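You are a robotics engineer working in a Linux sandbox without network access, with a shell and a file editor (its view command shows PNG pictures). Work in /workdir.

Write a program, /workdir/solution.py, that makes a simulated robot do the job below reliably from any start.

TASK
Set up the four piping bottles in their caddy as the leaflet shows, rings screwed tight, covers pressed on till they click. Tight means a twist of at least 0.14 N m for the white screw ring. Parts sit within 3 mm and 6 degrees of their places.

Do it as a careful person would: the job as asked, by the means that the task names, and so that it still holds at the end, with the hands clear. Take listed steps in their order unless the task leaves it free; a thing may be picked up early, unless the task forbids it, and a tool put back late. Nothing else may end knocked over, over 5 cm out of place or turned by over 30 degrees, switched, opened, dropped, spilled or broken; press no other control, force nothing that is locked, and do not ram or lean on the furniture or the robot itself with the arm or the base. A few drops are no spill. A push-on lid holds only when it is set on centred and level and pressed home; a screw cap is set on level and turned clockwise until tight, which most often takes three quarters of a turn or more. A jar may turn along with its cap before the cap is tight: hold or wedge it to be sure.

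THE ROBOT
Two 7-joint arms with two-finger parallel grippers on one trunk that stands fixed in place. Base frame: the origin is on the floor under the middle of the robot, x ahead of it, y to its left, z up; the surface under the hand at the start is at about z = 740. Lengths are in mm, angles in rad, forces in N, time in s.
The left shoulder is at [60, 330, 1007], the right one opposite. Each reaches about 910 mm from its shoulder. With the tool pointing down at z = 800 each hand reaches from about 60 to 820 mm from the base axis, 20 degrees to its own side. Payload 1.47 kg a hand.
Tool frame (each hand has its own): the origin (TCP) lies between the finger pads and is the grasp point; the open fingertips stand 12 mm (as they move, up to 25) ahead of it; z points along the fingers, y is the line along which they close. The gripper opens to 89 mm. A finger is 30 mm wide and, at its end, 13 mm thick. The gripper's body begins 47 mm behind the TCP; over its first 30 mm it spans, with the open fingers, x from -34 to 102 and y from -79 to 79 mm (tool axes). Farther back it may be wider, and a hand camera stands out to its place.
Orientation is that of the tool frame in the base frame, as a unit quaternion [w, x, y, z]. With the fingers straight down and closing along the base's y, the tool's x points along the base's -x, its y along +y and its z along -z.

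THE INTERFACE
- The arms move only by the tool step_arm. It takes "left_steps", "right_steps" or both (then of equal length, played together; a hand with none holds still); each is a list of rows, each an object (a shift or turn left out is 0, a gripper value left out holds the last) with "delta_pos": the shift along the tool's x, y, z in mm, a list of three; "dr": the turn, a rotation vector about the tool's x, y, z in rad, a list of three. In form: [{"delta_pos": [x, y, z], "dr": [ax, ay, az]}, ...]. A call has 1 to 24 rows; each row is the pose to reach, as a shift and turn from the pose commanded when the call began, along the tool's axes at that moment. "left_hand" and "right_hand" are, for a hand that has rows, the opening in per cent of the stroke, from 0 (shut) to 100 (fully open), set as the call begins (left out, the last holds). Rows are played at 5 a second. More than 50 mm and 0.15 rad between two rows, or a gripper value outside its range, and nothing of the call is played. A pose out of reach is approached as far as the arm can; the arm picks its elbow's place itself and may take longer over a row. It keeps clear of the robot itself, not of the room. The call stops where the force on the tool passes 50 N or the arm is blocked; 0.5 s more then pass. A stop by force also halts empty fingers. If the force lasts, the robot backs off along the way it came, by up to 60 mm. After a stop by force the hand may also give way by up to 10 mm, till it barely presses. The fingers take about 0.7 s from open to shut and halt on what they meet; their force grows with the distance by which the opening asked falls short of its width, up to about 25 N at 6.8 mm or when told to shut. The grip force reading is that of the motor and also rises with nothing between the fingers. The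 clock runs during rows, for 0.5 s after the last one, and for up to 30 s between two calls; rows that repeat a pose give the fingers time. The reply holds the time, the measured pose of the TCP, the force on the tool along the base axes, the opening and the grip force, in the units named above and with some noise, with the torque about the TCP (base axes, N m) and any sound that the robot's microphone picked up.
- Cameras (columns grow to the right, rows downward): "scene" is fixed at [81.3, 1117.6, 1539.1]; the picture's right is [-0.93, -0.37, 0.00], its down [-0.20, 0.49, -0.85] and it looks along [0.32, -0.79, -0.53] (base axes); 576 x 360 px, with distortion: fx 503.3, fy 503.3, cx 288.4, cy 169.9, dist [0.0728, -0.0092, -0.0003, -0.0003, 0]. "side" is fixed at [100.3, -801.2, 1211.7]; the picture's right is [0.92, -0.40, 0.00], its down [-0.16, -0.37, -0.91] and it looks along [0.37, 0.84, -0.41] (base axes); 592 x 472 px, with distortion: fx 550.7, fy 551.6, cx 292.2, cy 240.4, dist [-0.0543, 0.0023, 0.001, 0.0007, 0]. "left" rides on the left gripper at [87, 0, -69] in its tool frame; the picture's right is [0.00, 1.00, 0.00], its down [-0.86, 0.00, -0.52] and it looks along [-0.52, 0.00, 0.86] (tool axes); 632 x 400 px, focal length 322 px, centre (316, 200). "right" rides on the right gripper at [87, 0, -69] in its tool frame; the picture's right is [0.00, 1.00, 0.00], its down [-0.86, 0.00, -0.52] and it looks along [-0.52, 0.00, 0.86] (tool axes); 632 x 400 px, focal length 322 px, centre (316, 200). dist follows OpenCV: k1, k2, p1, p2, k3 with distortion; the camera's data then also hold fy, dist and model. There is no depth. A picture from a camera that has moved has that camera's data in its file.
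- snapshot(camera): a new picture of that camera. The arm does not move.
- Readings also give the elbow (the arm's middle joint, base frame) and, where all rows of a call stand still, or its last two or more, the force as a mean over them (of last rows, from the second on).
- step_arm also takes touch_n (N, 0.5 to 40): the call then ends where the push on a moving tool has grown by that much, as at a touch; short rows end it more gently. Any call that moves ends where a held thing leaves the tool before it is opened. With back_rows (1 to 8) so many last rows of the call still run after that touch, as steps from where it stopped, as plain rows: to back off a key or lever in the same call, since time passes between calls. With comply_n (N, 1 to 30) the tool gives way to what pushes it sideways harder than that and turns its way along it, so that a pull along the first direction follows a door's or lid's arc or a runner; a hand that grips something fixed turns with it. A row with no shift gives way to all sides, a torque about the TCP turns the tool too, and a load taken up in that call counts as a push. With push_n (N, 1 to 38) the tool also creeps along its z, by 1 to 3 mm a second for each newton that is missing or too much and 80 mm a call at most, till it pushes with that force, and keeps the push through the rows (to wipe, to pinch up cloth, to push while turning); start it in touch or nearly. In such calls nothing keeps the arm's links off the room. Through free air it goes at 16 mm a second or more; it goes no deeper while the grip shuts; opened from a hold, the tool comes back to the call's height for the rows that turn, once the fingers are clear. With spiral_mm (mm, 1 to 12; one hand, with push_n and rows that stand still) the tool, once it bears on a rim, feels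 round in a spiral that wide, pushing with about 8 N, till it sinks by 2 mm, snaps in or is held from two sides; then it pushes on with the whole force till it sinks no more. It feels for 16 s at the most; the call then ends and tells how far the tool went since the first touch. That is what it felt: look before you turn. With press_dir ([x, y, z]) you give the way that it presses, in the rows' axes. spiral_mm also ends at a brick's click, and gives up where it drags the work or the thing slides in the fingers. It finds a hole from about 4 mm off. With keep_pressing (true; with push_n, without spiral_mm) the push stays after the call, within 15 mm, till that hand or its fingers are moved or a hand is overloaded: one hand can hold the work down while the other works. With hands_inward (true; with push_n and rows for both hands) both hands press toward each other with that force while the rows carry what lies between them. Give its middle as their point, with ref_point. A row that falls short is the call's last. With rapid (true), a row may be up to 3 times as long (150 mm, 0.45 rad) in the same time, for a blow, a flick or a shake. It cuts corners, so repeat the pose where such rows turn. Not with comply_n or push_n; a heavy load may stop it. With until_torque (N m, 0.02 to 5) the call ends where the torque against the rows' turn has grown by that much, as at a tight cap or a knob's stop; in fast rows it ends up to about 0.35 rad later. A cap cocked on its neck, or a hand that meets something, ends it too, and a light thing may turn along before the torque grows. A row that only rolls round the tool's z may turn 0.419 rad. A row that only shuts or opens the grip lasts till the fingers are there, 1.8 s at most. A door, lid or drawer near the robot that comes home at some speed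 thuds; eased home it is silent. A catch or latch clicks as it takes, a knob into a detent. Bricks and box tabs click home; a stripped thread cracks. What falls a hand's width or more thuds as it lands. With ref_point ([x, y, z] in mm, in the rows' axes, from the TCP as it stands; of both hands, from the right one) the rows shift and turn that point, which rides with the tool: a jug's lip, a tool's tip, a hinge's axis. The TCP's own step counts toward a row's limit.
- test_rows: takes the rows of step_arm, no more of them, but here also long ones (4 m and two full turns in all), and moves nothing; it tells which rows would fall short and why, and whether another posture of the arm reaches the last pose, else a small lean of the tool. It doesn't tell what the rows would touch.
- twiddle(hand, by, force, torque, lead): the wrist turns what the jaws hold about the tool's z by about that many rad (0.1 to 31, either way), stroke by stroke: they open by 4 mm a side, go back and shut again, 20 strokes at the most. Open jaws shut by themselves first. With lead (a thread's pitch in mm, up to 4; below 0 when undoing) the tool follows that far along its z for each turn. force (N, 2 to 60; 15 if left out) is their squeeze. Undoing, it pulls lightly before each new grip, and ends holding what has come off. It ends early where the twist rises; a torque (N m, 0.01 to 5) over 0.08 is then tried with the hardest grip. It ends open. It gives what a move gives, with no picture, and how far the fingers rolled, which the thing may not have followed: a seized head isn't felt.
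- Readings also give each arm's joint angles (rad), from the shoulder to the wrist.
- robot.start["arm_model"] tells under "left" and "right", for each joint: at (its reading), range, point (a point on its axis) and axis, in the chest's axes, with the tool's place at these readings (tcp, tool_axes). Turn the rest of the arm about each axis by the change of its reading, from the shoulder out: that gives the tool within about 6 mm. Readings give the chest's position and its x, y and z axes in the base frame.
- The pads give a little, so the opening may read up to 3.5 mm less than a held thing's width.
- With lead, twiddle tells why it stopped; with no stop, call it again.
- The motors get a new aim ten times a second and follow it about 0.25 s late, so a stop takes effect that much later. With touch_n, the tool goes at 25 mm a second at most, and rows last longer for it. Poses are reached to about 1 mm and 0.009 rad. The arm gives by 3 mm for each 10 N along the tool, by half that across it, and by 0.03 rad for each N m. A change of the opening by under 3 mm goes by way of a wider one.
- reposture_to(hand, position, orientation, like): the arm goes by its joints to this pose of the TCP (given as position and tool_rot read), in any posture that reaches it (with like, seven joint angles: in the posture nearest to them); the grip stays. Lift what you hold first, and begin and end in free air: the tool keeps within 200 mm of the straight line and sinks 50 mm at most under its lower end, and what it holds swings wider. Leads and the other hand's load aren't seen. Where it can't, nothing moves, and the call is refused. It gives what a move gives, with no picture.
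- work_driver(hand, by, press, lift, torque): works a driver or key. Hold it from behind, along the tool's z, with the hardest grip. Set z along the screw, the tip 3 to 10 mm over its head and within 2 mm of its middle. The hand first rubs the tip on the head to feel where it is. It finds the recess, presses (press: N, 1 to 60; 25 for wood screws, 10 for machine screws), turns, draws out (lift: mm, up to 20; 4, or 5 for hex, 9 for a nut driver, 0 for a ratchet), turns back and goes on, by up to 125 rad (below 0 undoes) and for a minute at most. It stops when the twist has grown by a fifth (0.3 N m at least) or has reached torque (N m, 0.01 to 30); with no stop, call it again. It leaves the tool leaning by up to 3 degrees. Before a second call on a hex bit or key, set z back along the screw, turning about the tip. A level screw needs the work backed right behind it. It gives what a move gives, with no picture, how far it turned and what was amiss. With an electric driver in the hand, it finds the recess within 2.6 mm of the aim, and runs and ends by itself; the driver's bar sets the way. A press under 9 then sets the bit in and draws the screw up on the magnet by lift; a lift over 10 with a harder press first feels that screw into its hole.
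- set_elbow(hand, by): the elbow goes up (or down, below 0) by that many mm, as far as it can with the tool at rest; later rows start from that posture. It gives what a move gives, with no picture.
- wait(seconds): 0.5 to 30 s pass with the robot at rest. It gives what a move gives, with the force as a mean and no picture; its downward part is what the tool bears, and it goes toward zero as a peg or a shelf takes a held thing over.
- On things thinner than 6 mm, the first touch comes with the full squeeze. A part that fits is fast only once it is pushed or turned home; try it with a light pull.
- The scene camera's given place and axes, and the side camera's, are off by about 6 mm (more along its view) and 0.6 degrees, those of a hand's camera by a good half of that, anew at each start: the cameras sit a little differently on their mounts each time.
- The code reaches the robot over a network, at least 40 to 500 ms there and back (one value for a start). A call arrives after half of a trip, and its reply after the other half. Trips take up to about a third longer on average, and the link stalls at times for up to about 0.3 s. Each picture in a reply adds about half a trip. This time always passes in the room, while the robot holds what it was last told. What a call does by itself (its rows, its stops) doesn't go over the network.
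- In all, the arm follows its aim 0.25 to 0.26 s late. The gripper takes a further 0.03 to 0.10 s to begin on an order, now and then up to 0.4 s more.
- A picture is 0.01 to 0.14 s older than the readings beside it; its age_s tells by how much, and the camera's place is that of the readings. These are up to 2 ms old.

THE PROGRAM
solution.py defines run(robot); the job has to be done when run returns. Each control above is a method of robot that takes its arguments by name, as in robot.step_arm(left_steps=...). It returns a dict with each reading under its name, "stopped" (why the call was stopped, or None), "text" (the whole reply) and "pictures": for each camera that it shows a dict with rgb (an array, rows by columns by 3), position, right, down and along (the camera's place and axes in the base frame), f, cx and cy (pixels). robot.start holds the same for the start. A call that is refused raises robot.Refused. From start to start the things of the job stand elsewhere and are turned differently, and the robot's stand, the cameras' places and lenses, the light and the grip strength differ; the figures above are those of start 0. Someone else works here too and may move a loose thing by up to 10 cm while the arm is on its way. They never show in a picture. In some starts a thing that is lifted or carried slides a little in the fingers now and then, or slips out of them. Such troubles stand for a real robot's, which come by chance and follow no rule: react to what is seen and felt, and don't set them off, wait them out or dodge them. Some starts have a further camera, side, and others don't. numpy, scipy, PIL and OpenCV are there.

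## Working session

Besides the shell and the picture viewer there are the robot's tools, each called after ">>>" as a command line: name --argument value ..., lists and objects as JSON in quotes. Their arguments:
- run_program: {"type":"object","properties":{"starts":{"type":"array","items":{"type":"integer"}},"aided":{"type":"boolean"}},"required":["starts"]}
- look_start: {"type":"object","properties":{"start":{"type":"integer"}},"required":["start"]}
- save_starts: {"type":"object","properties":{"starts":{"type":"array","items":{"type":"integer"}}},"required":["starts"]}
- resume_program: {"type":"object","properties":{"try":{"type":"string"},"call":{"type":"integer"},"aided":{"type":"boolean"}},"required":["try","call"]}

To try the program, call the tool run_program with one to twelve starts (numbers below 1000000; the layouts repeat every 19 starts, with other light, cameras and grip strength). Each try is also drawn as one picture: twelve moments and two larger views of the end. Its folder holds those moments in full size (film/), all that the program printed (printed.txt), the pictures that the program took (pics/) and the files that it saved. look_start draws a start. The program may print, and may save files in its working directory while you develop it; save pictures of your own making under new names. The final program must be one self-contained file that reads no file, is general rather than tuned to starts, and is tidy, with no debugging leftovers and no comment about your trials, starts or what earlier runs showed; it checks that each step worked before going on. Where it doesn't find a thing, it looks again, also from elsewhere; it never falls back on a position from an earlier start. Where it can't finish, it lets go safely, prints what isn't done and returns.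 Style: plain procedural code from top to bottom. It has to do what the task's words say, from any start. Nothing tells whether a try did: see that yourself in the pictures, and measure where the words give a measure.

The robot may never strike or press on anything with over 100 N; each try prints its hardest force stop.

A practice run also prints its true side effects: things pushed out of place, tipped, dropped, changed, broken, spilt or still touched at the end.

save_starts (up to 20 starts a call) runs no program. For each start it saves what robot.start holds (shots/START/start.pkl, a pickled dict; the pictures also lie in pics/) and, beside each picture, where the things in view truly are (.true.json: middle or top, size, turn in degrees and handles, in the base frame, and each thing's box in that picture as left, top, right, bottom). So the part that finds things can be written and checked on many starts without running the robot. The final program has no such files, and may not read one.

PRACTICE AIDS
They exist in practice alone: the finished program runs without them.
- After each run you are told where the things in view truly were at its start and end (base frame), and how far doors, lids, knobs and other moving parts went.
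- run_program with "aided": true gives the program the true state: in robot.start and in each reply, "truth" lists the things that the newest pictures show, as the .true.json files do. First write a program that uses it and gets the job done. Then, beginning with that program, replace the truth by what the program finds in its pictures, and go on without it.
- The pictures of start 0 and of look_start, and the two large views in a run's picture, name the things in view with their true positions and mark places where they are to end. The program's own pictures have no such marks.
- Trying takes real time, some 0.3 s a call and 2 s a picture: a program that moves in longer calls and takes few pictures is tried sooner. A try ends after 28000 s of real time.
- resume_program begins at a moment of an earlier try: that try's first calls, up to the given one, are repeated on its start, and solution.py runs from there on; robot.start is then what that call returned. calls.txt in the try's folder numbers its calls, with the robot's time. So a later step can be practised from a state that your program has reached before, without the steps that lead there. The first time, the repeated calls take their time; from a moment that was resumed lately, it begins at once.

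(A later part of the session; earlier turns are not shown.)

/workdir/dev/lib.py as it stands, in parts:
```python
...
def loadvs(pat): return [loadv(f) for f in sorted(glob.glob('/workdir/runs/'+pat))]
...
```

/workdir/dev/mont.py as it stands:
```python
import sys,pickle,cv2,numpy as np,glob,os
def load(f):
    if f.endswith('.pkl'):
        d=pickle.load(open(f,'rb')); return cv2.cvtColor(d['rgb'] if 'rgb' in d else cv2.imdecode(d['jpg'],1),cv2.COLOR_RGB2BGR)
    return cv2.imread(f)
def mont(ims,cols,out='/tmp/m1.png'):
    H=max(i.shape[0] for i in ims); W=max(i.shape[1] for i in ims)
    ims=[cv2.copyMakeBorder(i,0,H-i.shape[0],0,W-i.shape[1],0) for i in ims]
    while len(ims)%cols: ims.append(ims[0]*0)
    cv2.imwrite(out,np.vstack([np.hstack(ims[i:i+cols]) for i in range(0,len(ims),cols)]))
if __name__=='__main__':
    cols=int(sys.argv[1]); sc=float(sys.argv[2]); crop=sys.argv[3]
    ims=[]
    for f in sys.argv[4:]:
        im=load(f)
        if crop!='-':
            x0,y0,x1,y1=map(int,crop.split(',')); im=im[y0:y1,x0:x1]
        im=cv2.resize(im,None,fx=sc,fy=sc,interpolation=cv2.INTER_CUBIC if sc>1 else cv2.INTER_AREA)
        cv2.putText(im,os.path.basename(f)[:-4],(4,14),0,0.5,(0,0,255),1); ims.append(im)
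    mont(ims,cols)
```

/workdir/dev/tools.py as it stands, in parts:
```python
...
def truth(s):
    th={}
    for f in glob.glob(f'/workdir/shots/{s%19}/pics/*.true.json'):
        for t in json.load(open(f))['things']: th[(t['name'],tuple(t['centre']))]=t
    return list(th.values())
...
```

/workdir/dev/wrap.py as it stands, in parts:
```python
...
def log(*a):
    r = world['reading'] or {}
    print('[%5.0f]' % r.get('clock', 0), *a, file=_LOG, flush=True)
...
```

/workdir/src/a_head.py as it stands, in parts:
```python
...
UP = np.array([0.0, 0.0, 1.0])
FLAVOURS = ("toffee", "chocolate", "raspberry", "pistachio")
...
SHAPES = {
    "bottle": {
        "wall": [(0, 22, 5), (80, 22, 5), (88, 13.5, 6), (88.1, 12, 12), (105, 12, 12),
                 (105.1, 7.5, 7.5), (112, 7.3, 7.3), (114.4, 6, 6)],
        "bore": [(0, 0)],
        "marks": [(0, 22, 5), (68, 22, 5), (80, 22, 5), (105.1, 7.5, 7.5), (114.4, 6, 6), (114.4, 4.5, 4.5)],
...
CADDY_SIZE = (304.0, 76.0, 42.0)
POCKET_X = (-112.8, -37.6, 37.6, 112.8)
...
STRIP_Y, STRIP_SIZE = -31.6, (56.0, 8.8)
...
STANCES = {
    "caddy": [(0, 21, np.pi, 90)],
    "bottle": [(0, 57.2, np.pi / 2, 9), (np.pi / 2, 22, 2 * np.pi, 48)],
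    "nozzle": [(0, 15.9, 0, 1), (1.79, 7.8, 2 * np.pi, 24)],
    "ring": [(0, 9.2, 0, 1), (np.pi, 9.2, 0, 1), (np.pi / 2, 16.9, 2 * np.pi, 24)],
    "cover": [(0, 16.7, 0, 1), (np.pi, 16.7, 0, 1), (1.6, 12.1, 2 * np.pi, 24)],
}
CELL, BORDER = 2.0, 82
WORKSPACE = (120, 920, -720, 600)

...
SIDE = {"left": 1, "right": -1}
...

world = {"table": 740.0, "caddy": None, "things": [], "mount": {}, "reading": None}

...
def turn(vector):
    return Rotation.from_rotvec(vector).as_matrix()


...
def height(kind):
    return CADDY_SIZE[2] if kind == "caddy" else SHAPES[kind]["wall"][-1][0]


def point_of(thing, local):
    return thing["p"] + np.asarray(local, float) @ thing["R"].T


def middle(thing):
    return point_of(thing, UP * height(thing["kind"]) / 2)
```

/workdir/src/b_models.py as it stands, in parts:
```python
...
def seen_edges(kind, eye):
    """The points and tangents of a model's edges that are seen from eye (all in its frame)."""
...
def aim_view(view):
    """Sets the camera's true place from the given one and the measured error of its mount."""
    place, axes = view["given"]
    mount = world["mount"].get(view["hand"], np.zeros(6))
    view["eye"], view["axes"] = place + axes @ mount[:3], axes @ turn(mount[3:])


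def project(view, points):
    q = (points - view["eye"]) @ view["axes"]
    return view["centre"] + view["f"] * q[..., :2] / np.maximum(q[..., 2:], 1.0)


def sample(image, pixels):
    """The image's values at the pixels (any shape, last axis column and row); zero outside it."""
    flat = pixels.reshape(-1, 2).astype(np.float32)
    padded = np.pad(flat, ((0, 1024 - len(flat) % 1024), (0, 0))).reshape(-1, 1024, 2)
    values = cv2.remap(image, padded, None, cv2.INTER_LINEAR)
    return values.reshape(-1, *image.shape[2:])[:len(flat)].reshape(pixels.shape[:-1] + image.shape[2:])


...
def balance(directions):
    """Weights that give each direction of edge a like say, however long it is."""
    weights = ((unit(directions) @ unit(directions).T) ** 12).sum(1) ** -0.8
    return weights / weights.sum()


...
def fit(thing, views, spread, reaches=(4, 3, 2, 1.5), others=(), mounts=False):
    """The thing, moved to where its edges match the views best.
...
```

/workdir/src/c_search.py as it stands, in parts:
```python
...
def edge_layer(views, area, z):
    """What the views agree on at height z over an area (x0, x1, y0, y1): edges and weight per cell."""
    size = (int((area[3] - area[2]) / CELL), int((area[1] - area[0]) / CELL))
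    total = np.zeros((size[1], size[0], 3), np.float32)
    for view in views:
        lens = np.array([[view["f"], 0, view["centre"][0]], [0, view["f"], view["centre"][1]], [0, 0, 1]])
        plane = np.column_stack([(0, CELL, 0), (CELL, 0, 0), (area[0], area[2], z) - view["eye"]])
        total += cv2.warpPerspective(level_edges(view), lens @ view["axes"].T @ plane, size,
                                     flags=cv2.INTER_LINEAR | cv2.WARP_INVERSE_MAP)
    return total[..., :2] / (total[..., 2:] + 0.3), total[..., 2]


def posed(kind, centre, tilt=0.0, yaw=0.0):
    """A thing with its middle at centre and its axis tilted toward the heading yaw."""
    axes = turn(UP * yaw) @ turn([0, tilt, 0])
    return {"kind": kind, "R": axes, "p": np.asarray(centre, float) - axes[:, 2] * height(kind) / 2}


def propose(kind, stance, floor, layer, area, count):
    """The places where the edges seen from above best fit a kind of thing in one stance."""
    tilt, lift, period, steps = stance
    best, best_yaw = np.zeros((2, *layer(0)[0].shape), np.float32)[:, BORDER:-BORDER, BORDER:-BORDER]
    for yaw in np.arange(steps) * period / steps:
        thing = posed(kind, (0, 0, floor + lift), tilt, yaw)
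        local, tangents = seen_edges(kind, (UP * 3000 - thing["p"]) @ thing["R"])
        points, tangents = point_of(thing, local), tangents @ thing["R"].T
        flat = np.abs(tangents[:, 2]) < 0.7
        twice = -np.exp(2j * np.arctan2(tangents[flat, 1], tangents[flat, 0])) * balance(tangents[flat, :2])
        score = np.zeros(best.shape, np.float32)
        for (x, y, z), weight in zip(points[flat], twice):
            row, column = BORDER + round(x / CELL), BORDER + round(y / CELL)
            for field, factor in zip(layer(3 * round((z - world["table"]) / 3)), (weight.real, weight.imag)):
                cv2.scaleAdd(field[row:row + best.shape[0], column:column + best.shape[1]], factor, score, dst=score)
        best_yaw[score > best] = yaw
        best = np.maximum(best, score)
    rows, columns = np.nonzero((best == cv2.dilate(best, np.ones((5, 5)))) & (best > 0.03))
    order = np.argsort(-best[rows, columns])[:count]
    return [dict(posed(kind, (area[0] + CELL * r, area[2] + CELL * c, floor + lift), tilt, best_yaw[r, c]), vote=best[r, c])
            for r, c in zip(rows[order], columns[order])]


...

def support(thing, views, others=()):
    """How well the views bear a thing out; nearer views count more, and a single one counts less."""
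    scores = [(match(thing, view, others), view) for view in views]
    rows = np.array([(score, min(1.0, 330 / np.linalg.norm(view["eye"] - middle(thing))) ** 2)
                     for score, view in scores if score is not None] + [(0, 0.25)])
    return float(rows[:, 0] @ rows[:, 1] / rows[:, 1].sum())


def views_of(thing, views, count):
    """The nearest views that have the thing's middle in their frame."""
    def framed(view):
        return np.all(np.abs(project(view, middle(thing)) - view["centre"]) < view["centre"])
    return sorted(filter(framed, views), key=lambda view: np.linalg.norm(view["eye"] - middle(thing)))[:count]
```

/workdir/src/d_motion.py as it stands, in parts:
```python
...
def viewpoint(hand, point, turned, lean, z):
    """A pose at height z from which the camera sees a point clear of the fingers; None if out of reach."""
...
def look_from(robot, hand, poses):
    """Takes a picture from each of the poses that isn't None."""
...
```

View /tmp/m1.png

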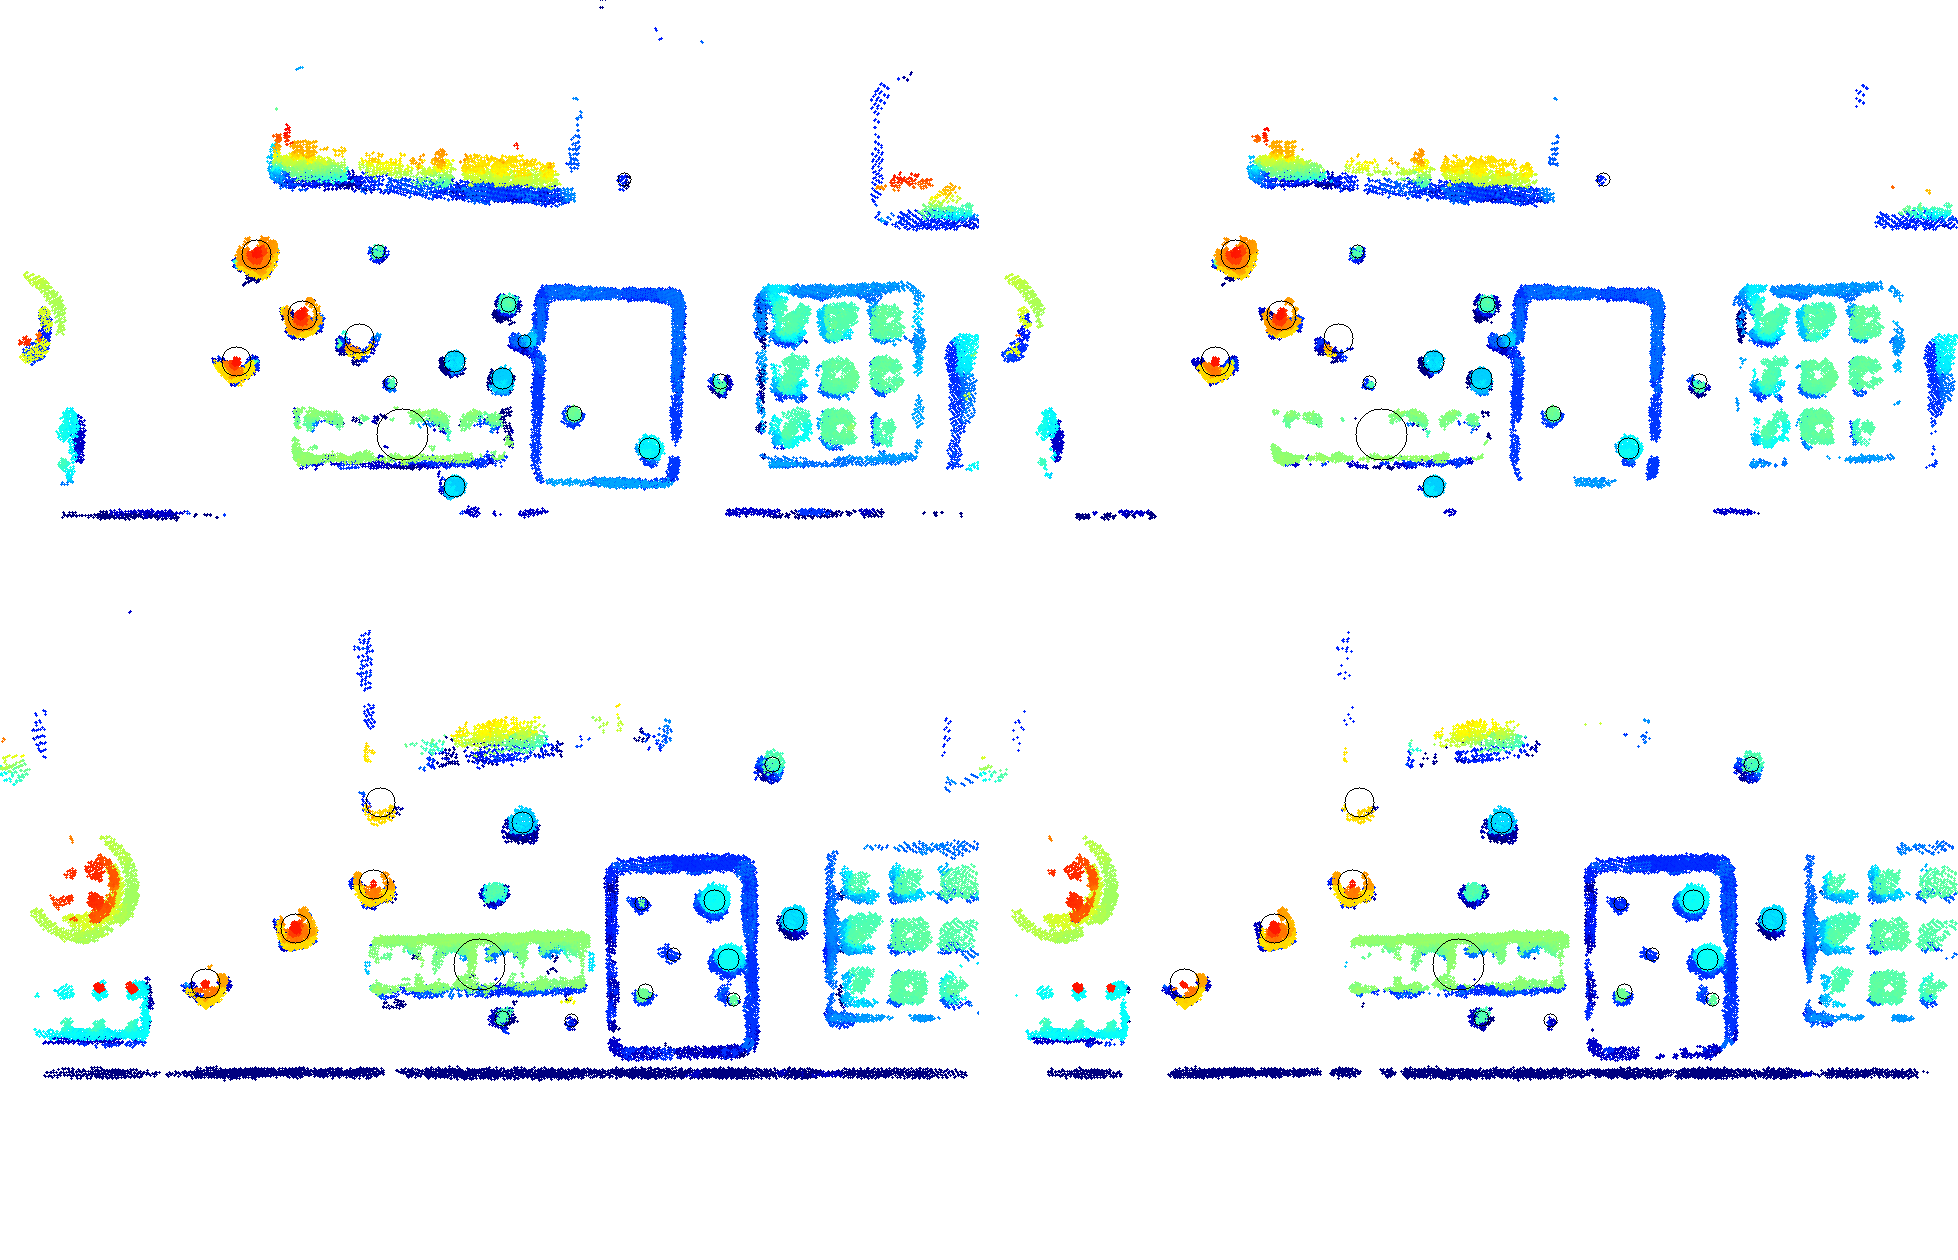

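```bash
cd /workdir; python3 - <<'E'
import re
s=open('src/a_head.py').read()
s=s.replace('''CELL, BORDER = 2.0, 82
''','''# Colours as log(red / green), log(blue / green) and log brightness, all against the table's.
TINTS = {
    "bottle": dict(zip(FLAVOURS, [(0.45, -0.51, -0.47), (0.17, -0.06, -0.98), (0.61, 0.23, -0.26), (-0.11, -0.49, -0.27)])),
    "cover": dict(zip(FLAVOURS, [(0.53, -0.88, -0.46), (0.34, -0.28, -0.87), (0.44, 0.19, -0.01), (-0.47, -0.61, -0.52)])),
    "caddy": dict(zip(FLAVOURS, [(0.33, -0.5, 0.11), (0.24, -0.15, -0.19), (0.25, 0.13, 0.35), (-0.37, -0.47, 0.0)])),
    "nozzle": {None: (0.02, -0.02, -0.25)},
    "ring": {None: (0.01, -0.02, 0.13)},
}
CELL, BORDER = 2.0, 82
''')
s=s.replace('''world = {"table": 740.0, "caddy": None, "things": [], "mount": {}, "reading": None}''','''world = {"table": 740.0, "caddy": None, "pockets": {}, "stacks": {}, "things": [], "clutter": np.zeros((0, 3)),
         "mount": {}, "grey": {}, "reading": None}''')
open('src/a_head.py','w').write(s)
s=open('src/c_search.py').read()
a=s.index('def propose'); b=s.index('def support')
s=s[:a]+'''def short_edges(field):
    """An edge layer without the lines that run on to both sides."""
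    twice = field[..., 0] + 1j * field[..., 1]
    way = 1j * np.exp(0.5j * np.angle(twice)) * 24 / CELL
    cells = np.dstack(np.indices(twice.shape)[::-1])
    same = [(sample(field, cells + sign * np.dstack([way.imag, way.real])) * field).sum(2) for sign in (-1, 1)]
    return field * np.clip(1 - 1.3 * np.minimum(*same) / (np.abs(twice) ** 2 + 1e-4), 0, 1)[..., None].astype(np.float32)


def layers(views, area):
    """A function that gives the two padded edge fields at a height over the table."""
    @functools.lru_cache(None)
    def layer(lift, short):
        field = edge_layer(views, area, world["table"] + lift)
        return [np.pad(part, BORDER) for part in cv2.split(short_edges(field) if short else field)]
    return layer


def propose(kind, stance, layer, area):
    """Things of one kind and stance where the edges seen from above fit them, the best first."""
    tilt, lift, period, steps = stance
    small = height(kind) < 40
    best, best_yaw = np.zeros((2, *layer(0, small)[0].shape), np.float32)[:, BORDER:-BORDER, BORDER:-BORDER]
    for yaw in np.arange(steps) * period / steps:
        thing = posed(kind, UP * lift, tilt, yaw)
        local, tangents = seen_edges(kind, (UP * 3000 - thing["p"]) @ thing["R"])
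        points, tangents = point_of(thing, local), tangents @ thing["R"].T
        flat = np.abs(tangents[:, 2]) < 0.7
        twice = -np.exp(2j * np.arctan2(tangents[flat, 1], tangents[flat, 0])) * balance(tangents[flat, :2])
        score = np.zeros(best.shape, np.float32)
        for (x, y, z), weight in zip(points[flat], twice):
            row, column = BORDER + round(x / CELL), BORDER + round(y / CELL)
            for field, factor in zip(layer(3 * round(z / 3 + 0.3 * small), small), (weight.real, weight.imag)):
                cv2.scaleAdd(field[row:row + best.shape[0], column:column + best.shape[1]], factor, score, dst=score)
        best_yaw[score > best] = yaw
        best = np.maximum(best, score)
    rows, columns = np.nonzero((best == cv2.dilate(best, np.ones((5, 5)))) & (best > 0.03))
    for k in np.argsort(-best[rows, columns]):
        centre = (area[0] + CELL * rows[k], area[2] + CELL * columns[k], world["table"] + lift)
        yield posed(kind, centre, tilt, best_yaw[rows[k], columns[k]])


'''+s[b:]
s=s.replace('''    """What the views agree on at height z over an area (x0, x1, y0, y1): edges and weight per cell."""''','''    """The edges that the views agree on at height z over an area (x0, x1, y0, y1), cell by cell."""''')
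s=s.replace("return total[..., :2] / (total[..., 2:] + 0.3), total[..., 2]","return total[..., :2] / (total[..., 2:] + 0.3)")
s+='''

def texture(view):
    """A view's fine pattern at half size, with its contrast evened out, and the matrix that projects into it."""
    small = cv2.resize(np.log(view["image"].mean(2) + 20), None, fx=0.5, fy=0.5, interpolation=cv2.INTER_AREA)
    fine = small - cv2.GaussianBlur(small, (0, 0), 2.0)
    fine *= cv2.erode(view["clear"], np.ones((5, 5)))[::2, ::2] / np.sqrt(cv2.blur(fine * fine, (7, 7)) + 0.012 ** 2)
    (column, row), f = (view["centre"] - 0.5) / 2, view["f"] / 2
    return fine, np.array([[f, 0, column], [0, f, row], [0, 0, 1]]) @ view["axes"].T


def depth_points(view, others):
    """The points of a view whose height is plain from how its pattern recurs in other views."""
    own, lens = texture(view)
    back, above = np.linalg.inv(lens), view["eye"][2] - world["table"]
    drops = 1 / np.linspace(1 / (above + 8), 2 / above, 80)
    scores = np.zeros((len(drops), *own[::2, ::2].shape), np.float32)
    for other in others:
        pattern, lens = texture(other)
        for score, drop in zip(scores, drops):
            mapping = lens @ (np.eye(3) - np.outer(view["eye"] - other["eye"], UP) / drop) @ back
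            laid = cv2.warpPerspective(pattern, mapping, own.shape[::-1], flags=cv2.INTER_LINEAR | cv2.WARP_INVERSE_MAP)
            score += np.maximum(cv2.blur(own * laid, (9, 9))[::2, ::2], 0) ** 2
    best, top = scores.argmax(0), scores.max(0)
    rival = np.where(np.abs(np.arange(len(drops))[:, None, None] - best) > 4, scores, 0).max(0)
    rows, columns = np.nonzero((top > 0.6) & (rival < 0.7 * top))
    rays = np.column_stack([2 * columns, 2 * rows, np.ones(len(rows))]) @ back.T
    return view["eye"] - rays * (drops[best[rows, columns]] / rays[:, 2])[:, None]


def relief(views):
    """Points above the table on whatever stands there, each found from two views at least."""
    clouds = [depth_points(view, sorted(views, key=lambda other: np.linalg.norm(other["eye"] - view["eye"]))[1:6])
              for view in views]
    points = np.vstack(clouds)
    votes = sum(spatial.KDTree(cloud).query(points, distance_upper_bound=4)[0] < 4 for cloud in clouds)
    return points[(votes > 1) & (points[:, 2] > world["table"] + 3)]


def measure_grey(views):
    """Notes how the table's colour comes out in each camera."""
    for hand in SIDE:
        pixels = np.vstack([view["image"][::6, ::6][view["clear"][::6, ::6] > 0] for view in views if view["hand"] == hand])
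        logs = np.log(pixels[(pixels.max(1) < 245) & (pixels.min(1) > 50)])
        world["grey"][hand] = np.exp(np.median(logs - logs.mean(1, keepdims=True), 0) + np.median(logs.mean(1)))


def colour_misfits(thing, views, spots=None):
    """How far the colour of a thing's wall, or of spots on it, is from each colour that its kind comes in."""
    colours = []
    for view in views:
        local = spots
        if spots is None:
            eye, radius = (view["eye"] - thing["p"]) @ thing["R"], 0.9 * SHAPES[thing["kind"]]["wall"][1][1]
            local = [(radius * np.cos(angle), radius * np.sin(angle), share * height(thing["kind"]))
                     for angle in np.arctan2(eye[1], eye[0]) + np.linspace(-0.8, 0.8, 5) for share in (0.2, 0.35, 0.5)]
        pixels = project(view, point_of(thing, local))
        pixels = pixels[sample(view["clear"], pixels) > 0.5]
        if len(pixels) > 0.6 * len(local):
            colours.append(np.log((np.median(sample(view["image"], pixels), 0) + 5) / world["grey"][view["hand"]]))
    red, green, blue = np.median(colours, 0) if colours else np.zeros(3)
    tint = np.array([red - green, blue - green, (red + green + blue) / 3])
    return {name: float(np.linalg.norm((tint - known) * (1, 1, 0.4))) for name, known in TINTS[thing["kind"]].items()}
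'''
open('src/c_search.py','w').write(s)
E
cat > src/e_finding.py <<'E'


# ---------------------------------------------------------------- finding things

def set_mounts(mounts, views):
    world["mount"] = dict(mounts)
    for view in views:
        aim_view(view)


def find_caddy(views, area, mounts=False):
    """The caddy, or None; with mounts, the cameras' mounts are measured on it too."""
    given, tried = dict(world["mount"]), []
    for guess in itertools.islice(propose("caddy", STANCES["caddy"][0], layers(views, area), area), 6):
        for flip in (0, np.pi):
            set_mounts(given, views)
            near = views_of(guess, views, 10)
            caddy = fit(dict(guess, R=guess["R"] @ turn(UP * flip)), near, [6, 6, 0.1, 0, 0, 0.03],
                        (12, 6, 4, 3, 2), stacked(), mounts)
            tried.append((support(caddy, near, stacked()), caddy, world["mount"]))
    score, caddy, found_mounts = max(tried, key=lambda row: row[0], default=(0, None, given))
    set_mounts(found_mounts if score > 0.4 else given, views)
    return caddy if score > 0.4 else None


def calibrate(robot, views):
    """Measures how the cameras sit on the hands, by looking at the caddy from all round; tells if that worked."""
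    caddy, more = world["caddy"], []
    for hand in ("right", "left"):
        angles = zip((0.4, 1.6, 2.9, 4.2, 5.4), (0.0, 0.4, -0.15, 0.4, -0.15))
        more += look_from(robot, hand, [viewpoint(hand, point_of(caddy, UP * CADDY_SIZE[2]), turned, lean, world["table"] + 200)
                                        for turned, lean in angles])
    world["caddy"] = fit(caddy, more + views_of(caddy, views, 8), [5, 5, 0.3, 0, 0, 0.03],
                         (21, 12, 6, 4, 3, 2, 1.5), mounts=True)
    set_mounts(world["mount"], views)
    return all(support(world["caddy"], [view for view in more if view["hand"] == hand]) > 0.55 for hand in SIDE)


def read_pockets(views):
    """Notes which pocket is for which flavour, by the colour of the strip beside it."""
    caddy = world["caddy"]
    strips = [[(x + along, STRIP_Y, CADDY_SIZE[2]) for along in np.linspace(-20, 20, 9)] for x in POCKET_X]
    misfits = [list(colour_misfits(caddy, views_of(caddy, views, 10), strip).values()) for strip in strips]
    world["pockets"] = {FLAVOURS[k]: POCKET_X[pocket] for pocket, k in zip(*optimize.linear_sum_assignment(np.square(misfits)))}


def stacked():
    """The parts that are set up in the caddy."""
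    return [part for stack in world["stacks"].values() for part in stack]


def near_to(thing, points, margin):
    """Which points lie in the box or cylinder round a thing, widened by margin."""
    local = (points - middle(thing)) @ thing["R"]
    if thing["kind"] in ("caddy", "bottle"):
        size = CADDY_SIZE if thing["kind"] == "caddy" else (44, 44, height("bottle"))
        return np.all(np.abs(local) < np.array(size) / 2 + margin, axis=-1)
    return ((np.hypot(local[..., 0], local[..., 1]) < SHAPES[thing["kind"]]["wall"][0][1] + margin)
            & (np.abs(local[..., 2]) < height(thing["kind"]) / 2 + margin))


def judged(guess, views):
    """A guess fitted to the views, with its flavour and a score for how sure it is."""
    near, sway = views_of(guess, views, 5), 0.04 * (abs(guess["R"][2, 2]) < 0.7)
    thing = fit(guess, near, [3, 3, 2.5, sway, sway, 0.15], (4, 2.5, 1.5))
    misfits = colour_misfits(thing, near)
    flavour = min(misfits, key=misfits.get)
    return dict(thing, flavour=flavour, score=support(thing, near) - 0.5 * max(misfits[flavour] - 0.22, 0))


def take_stock(views, area, count):
    """Brings the list of loose parts and the map of all else up to date within an area."""
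    def within(thing):
        return area[0] < middle(thing)[0] < area[1] and area[2] < middle(thing)[1] < area[3]

    def is_new(thing):
        return not any(near_to(other, middle(thing), 5) or near_to(thing, middle(other), 5) for other in things + fixed)

    layer, points, fixed = layers(views, area), relief(views), [world["caddy"]] + stacked()
    raised_points = spatial.KDTree(points)
    things = []
    pool = [judged(thing, views) if within(thing) else thing for thing in world["things"]]
    for kind in ("bottle", "cover", "ring", "nozzle"):
        for stance in STANCES[kind]:
            guesses = (guess for guess in propose(kind, stance, layer, area)
                       if is_new(guess) and raised_points.query(middle(guess))[0] < 0.6 * height(kind) + 8)
            pool += [judged(guess, views) for guess in itertools.islice(guesses, count)]
        things = []
        for thing in sorted(pool, key=lambda thing: -thing["score"]):
            twin = thing["flavour"] and any((o["kind"], o["flavour"]) == (thing["kind"], thing["flavour"]) for o in things + fixed[1:])
            if thing["score"] > (0.5 if kind != "nozzle" else 0.25) and is_new(thing) and not twin:
                things.append(thing)
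    world["things"] = things
    world["clutter"] = np.vstack([world["clutter"], points])
E
cat > /tmp/t14.py <<'E'
exec(open('/workdir/dev/lib.py').read())
M=pickle.load(open('/tmp/M.pkl','rb'))
def data(s):
    if s<29: world['mount'],cad=M[s]; return loadvs('006_start%d/s*.pkl'%s),cad
    world['mount'],cad=pickle.load(open('runs/014_start%d/cal.pk'%s,'rb')); return loadvs('014_start%d/s*.pkl'%s)[:24],cad
if __name__=='__main__':
  for s in map(int,sys.argv[1:]):
    vs,cad=data(s); t0=time.time(); world.update(caddy=cad,things=[],clutter=np.zeros((0,3)))
    measure_grey(vs); read_pockets(vs); take_stock(vs,WORKSPACE,25)
    pickle.dump({k:v for k,v in world.items()},open('/tmp/W%d.pkl'%(s%19),'wb'))
    TR=truth(s); off=cad['p']-[t for t in TR if 'caddy' in t['name']][0]['centre']; off[2]=0
    ok=[];bad=[]
    for t in world['things']:
        d,n,tl=min([(np.linalg.norm((middle(t)-off)[:2]-u['centre'][:2]),u['name'],u['tilt']) for u in TR])
        st='ULD'[int(round(np.degrees(np.arccos(np.clip(t['R'][2,2],-1,1)))/90))]
        good=d<6 and n.endswith(t['kind']) and (st=='U')==(tl<20)
        if good and t['flavour']: good=t['flavour'] in n or dict(toffee='orange',chocolate='brown',raspberry='pink',pistachio='green')[t['flavour']] in n
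        if good: ok.append((t['kind'][0],t['score'],st))
        else: bad.append('%s%s%s%.2f(%d,%d)'%(t['kind'][0],st,(t['flavour'] or '')[:2],t['score'],*middle(t)[:2]))
    print('L%d %.0fs'%(s%19,time.time()-t0),''.join(f[0] for f in world['pockets']),' '.join('%s%d:%s'%(k,sum(o[0]==k for o in ok),','.join('%.2f%s'%(o[1],o[2].strip('U')) for o in ok if o[0]==k) if k=='n' else '%.2f'%min([o[1] for o in ok if o[0]==k]+[9])) for k in 'bcrn'),'|',len(bad),' '.join(bad[:6]),flush=True)
E
(OMP_NUM_THREADS=1 python3 /tmp/t14.py 19 20 21 22 23 24 25 26 27 28 > /tmp/o1.txt 2>&1 &) ; OMP_NUM_THREADS=1 timeout 570 python3 /tmp/t14.py 29 30 31 32 33 34 35 36 37; cat /tmp/o1.txt
```

```text
L10 44s tcrp b4:0.59 c3:0.69 r4:0.64 n4:0.49,0.48,0.46,0.43 | 5 cUpi0.73(364,-332) nL0.29(637,-552) nL0.27(429,-552) nU0.26(415,-241) nL0.25(466,449)
L11 42s tcrp b4:0.61 c3:0.72 r4:0.65 n4:0.54,0.51,0.49,0.42 | 2 nL0.27(366,501) rU0.27(329,-497)
L12 41s tcrp b4:0.59 c3:0.68 r4:0.54 n4:0.51,0.47,0.41L,0.40 | 3 rD0.27(372,-452) rL0.27(414,-539) nL0.26(417,554)
L13 47s tcrp b4:0.60 c3:0.69 r4:0.55 n3:0.53,0.52,0.49 | 5 cUpi0.75(611,-309) nL0.27(637,-449) nL0.27(425,-642) nL0.26(429,-450) nU0.26(585,-14)
L14 39s tcrp b4:0.63 c2:0.70 r4:0.63 n4:0.55,0.54,0.52,0.39L | 5 cUpi0.74(566,-159) cUto0.33(383,-529) nL0.27(278,-502) nL0.27(490,-499) nL0.26(431,-372)
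L15 40s tcrp b4:0.57 c3:0.73 r4:0.64 n4:0.49,0.47,0.47,0.40 | 5 cUpi0.72(616,-363) nU0.28(416,-240) nL0.27(638,-550) rU0.26(426,-549) nL0.26(466,450)
L16 38s tcrp b4:0.54 c2:0.68 r4:0.56 n2:0.48,0.43 | 6 cUpi0.75(438,19) cUto0.34(509,-528) nL0.31(327,-501) nL0.29(366,501) nL0.27(539,-500) nL0.25(426,-673)
L17 36s tcrp b4:0.57 c3:0.64 r4:0.67 n4:0.54,0.50,0.46,0.43 | 5 cUpi0.72(643,-56) nU0.28(425,-237) rL0.27(477,-559) nL0.27(874,-288) rU0.25(690,-548)
L18 32s tcrp b4:0.57 c2:0.69 r4:0.63 n3:0.54,0.51,0.35L | 4 cUpi0.74(590,-181) cUch0.34(459,-649) nL0.29(489,-552) rU0.27(276,-550)
L0 36s tcrp b4:0.59 c3:0.68 r4:0.57 n3:0.50,0.50,0.44L | 6 cUpi0.70(505,-149) nL0.30(413,557) nL0.28(352,-19) rL0.27(396,-549) rL0.26(547,-617) nL0.26(369,-639)
L1 36s tcrp b4:0.61 c3:0.65 r4:0.55 n3:0.52,0.49,0.38 | 6 cUpi0.68(712,-464) nU0.28(480,-304) nU0.28(414,-245) nL0.26(636,-554) nL0.26(424,-559) nU0.26(414,-421)
L2 33s tcrp b4:0.61 c3:0.65 r4:0.67 n4:0.51,0.49,0.46,0.44 | 5 cUpi0.69(658,-467) nL0.31(638,-550) nL0.29(424,-554) nU0.26(415,-240) nL0.25(468,447)
L3 36s tcrp b4:0.59 c3:0.62 r4:0.56 n3:0.52,0.51,0.47 | 5 cUpi0.71(713,-412) nU0.27(417,-242) nL0.27(641,-549) nU0.25(416,-418) nL0.25(425,-554)
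L4 40s tcrp b4:0.55 c3:0.62 r4:0.65 n4:0.52,0.52,0.52,0.51 | 6 cUpi0.73(657,-166) nL0.33(684,-549) nU0.32(464,-240) nL0.29(474,-555) nL0.28(515,449) nU0.26(464,-416)
L5 36s tcrp b4:0.59 c3:0.68 r4:0.64 n4:0.51,0.50,0.49,0.45 | 4 cUpi0.69(715,-89) rL0.26(519,-702) nL0.26(635,-602) rU0.25(421,-602)
L6 32s tcrp b4:0.59 c2:0.75 r4:0.59 n4:0.52,0.46,0.41,0.38L | 3 cUpi0.71(519,-520) nL0.27(541,-602) rL0.25(366,-699)
L7 29s tcrp b4:0.58 c3:0.67 r4:0.62 n2:0.51,0.46 | 8 cUpi0.73(459,-141) rL0.36(365,-591) nL0.30(367,500) nL0.27(549,-505) nU0.27(319,518) nL0.26(541,-696)
L8 31s tcrp b4:0.58 c3:0.73 r4:0.59 n4:0.52,0.51,0.46L,0.37L | 6 cUpi0.72(565,-88) nL0.30(418,498) nU0.27(377,-503) rL0.27(400,-599) nL0.27(594,-509) nU0.26(502,-618)
L9 28s tcrp b4:0.57 c2:0.65 r4:0.65 n4:0.53,0.46,0.45,0.44 | 7 cUpi0.75(597,-67) cLra0.30(404,-662) rL0.28(418,-591) nL0.28(417,500) nU0.28(501,-616) rU0.28(372,-505)
```

```bash
cd /workdir; sed -i 's/(0.5 if kind != "nozzle" else 0.25)/(0.25 if thing["kind"] == "nozzle" else 0.33)/' src/e_finding.py; cat > /tmp/t15.py <<'E'
exec(open('/tmp/t14.py').read().split("if __name__")[0])
for s in map(int,sys.argv[1:]):
    vs,cad=data(s); world.update(pickle.load(open('/tmp/W%d.pkl'%(s%19),'rb')))
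    TR=truth(s); off=cad['p']-[t for t in TR if 'caddy' in t['name']][0]['centre']; off[2]=0
    lay=layers(vs,WORKSPACE); tree=spatial.KDTree(world['clutter'])
    for u in TR:
        k=[k for k in SHAPES if u['name'].endswith(k)]
        if not k: continue
        k=k[0]; c=np.array(u['centre'])+off
        if any(t['kind']==k and np.linalg.norm(middle(t)[:2]-c[:2])<6 for t in world['things']): continue
        st=STANCES[k][0 if u['tilt']<20 else -1]
        g=[(i,g) for i,g in enumerate(itertools.islice(propose(k,st,lay,WORKSPACE),3000)) if np.linalg.norm(middle(g)[:2]-c[:2])<10]
        print(s%19,u['name'],c,u['tilt'],'relief %.0f'%tree.query(c)[0],end=' ')
        if g:
            j=judged(g[0][1],vs); print('rank',g[0][0],'score %.2f'%j['score'],{a and a[:2]:round(b,2) for a,b in colour_misfits(j,views_of(j,vs,5)).items()},end='')
        print([(t['kind'],round(t['score'],2)) for t in world['things'] if np.linalg.norm(middle(t)[:2]-c[:2])<25])
E
(OMP_NUM_THREADS=1 python3 /tmp/t15.py 19 20 22 25 26 28 > /tmp/o1.txt 2>&1 &) ; OMP_NUM_THREADS=1 timeout 570 python3 /tmp/t15.py 32 33 35 37; sleep 10; cat /tmp/o1.txt
```

```text
13 steel star nozzle [587.96 -20.93 748.  ] 104 relief 3 rank 85 score 0.41 {None: 0.22}[('nozzle', 0.26)]
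14 orange tip cover [ 239.48 -421.37  757.  ] 0 relief 52 rank 0 score 0.74 {'to': 0.04, 'ch': 0.64, 'ra': 1.09, 'pi': 1.05}[]
16 steel star nozzle [ 331.07 -446.33  756.  ] 0 relief 42 rank 0 score 0.44 {None: 0.02}[]
16 steel star nozzle [ 256.07 -261.33  756.  ] 0 relief 81 rank 3 score 0.47 {None: 0.03}[]
16 orange tip cover [ 264.07 -195.33  757.  ] 0 relief 44 rank 0 score 0.77 {'to': 0.08, 'ch': 0.72, 'ra': 1.17, 'pi': 1.06}[]
18 steel star nozzle [ 227.91 -381.12  756.  ] 0 relief 40 rank 1 score 0.46 {None: 0.02}[]
18 brown tip cover [ 224.91 -185.12  757.  ] 0 relief 56 rank 2 score 0.73 {'to': 0.68, 'ch': 0.05, 'ra': 0.55, 'pi': 0.88}[]
0 steel star nozzle [321.09 -14.05 756.  ] 0 relief 30 rank 0 score 0.48 {None: 0.02}[]
1 steel star nozzle [ 486.6  -298.02  752.  ] 104 relief 1 rank 10 score 0.28 {None: 0.03}[('nozzle', 0.28)]
3 steel star nozzle [ 488.33 -471.9   748.  ] 103 relief 2 rank 79 score 0.34 {None: 0.27}[]
6 pink tip cover [ 320.21 -507.56  757.  ] 0 relief 41 rank 3 score 0.65 {'to': 1.09, 'ch': 0.6, 'ra': 0.03, 'pi': 1.23}[]
7 steel star nozzle [317.25   6.66 756.  ] 0 relief 47 rank 2 score 0.52 {None: 0.04}[]
7 steel star nozzle [ 299.25 -168.34  756.  ] 0 relief 63 rank 1 score 0.52 {None: 0.02}[]
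9 pink tip cover [ 327.56 -310.79  757.  ] 0 relief 49 rank 2 score 0.65 {'to': 1.12, 'ch': 0.65, 'ra': 0.08, 'pi': 1.25}[]
```

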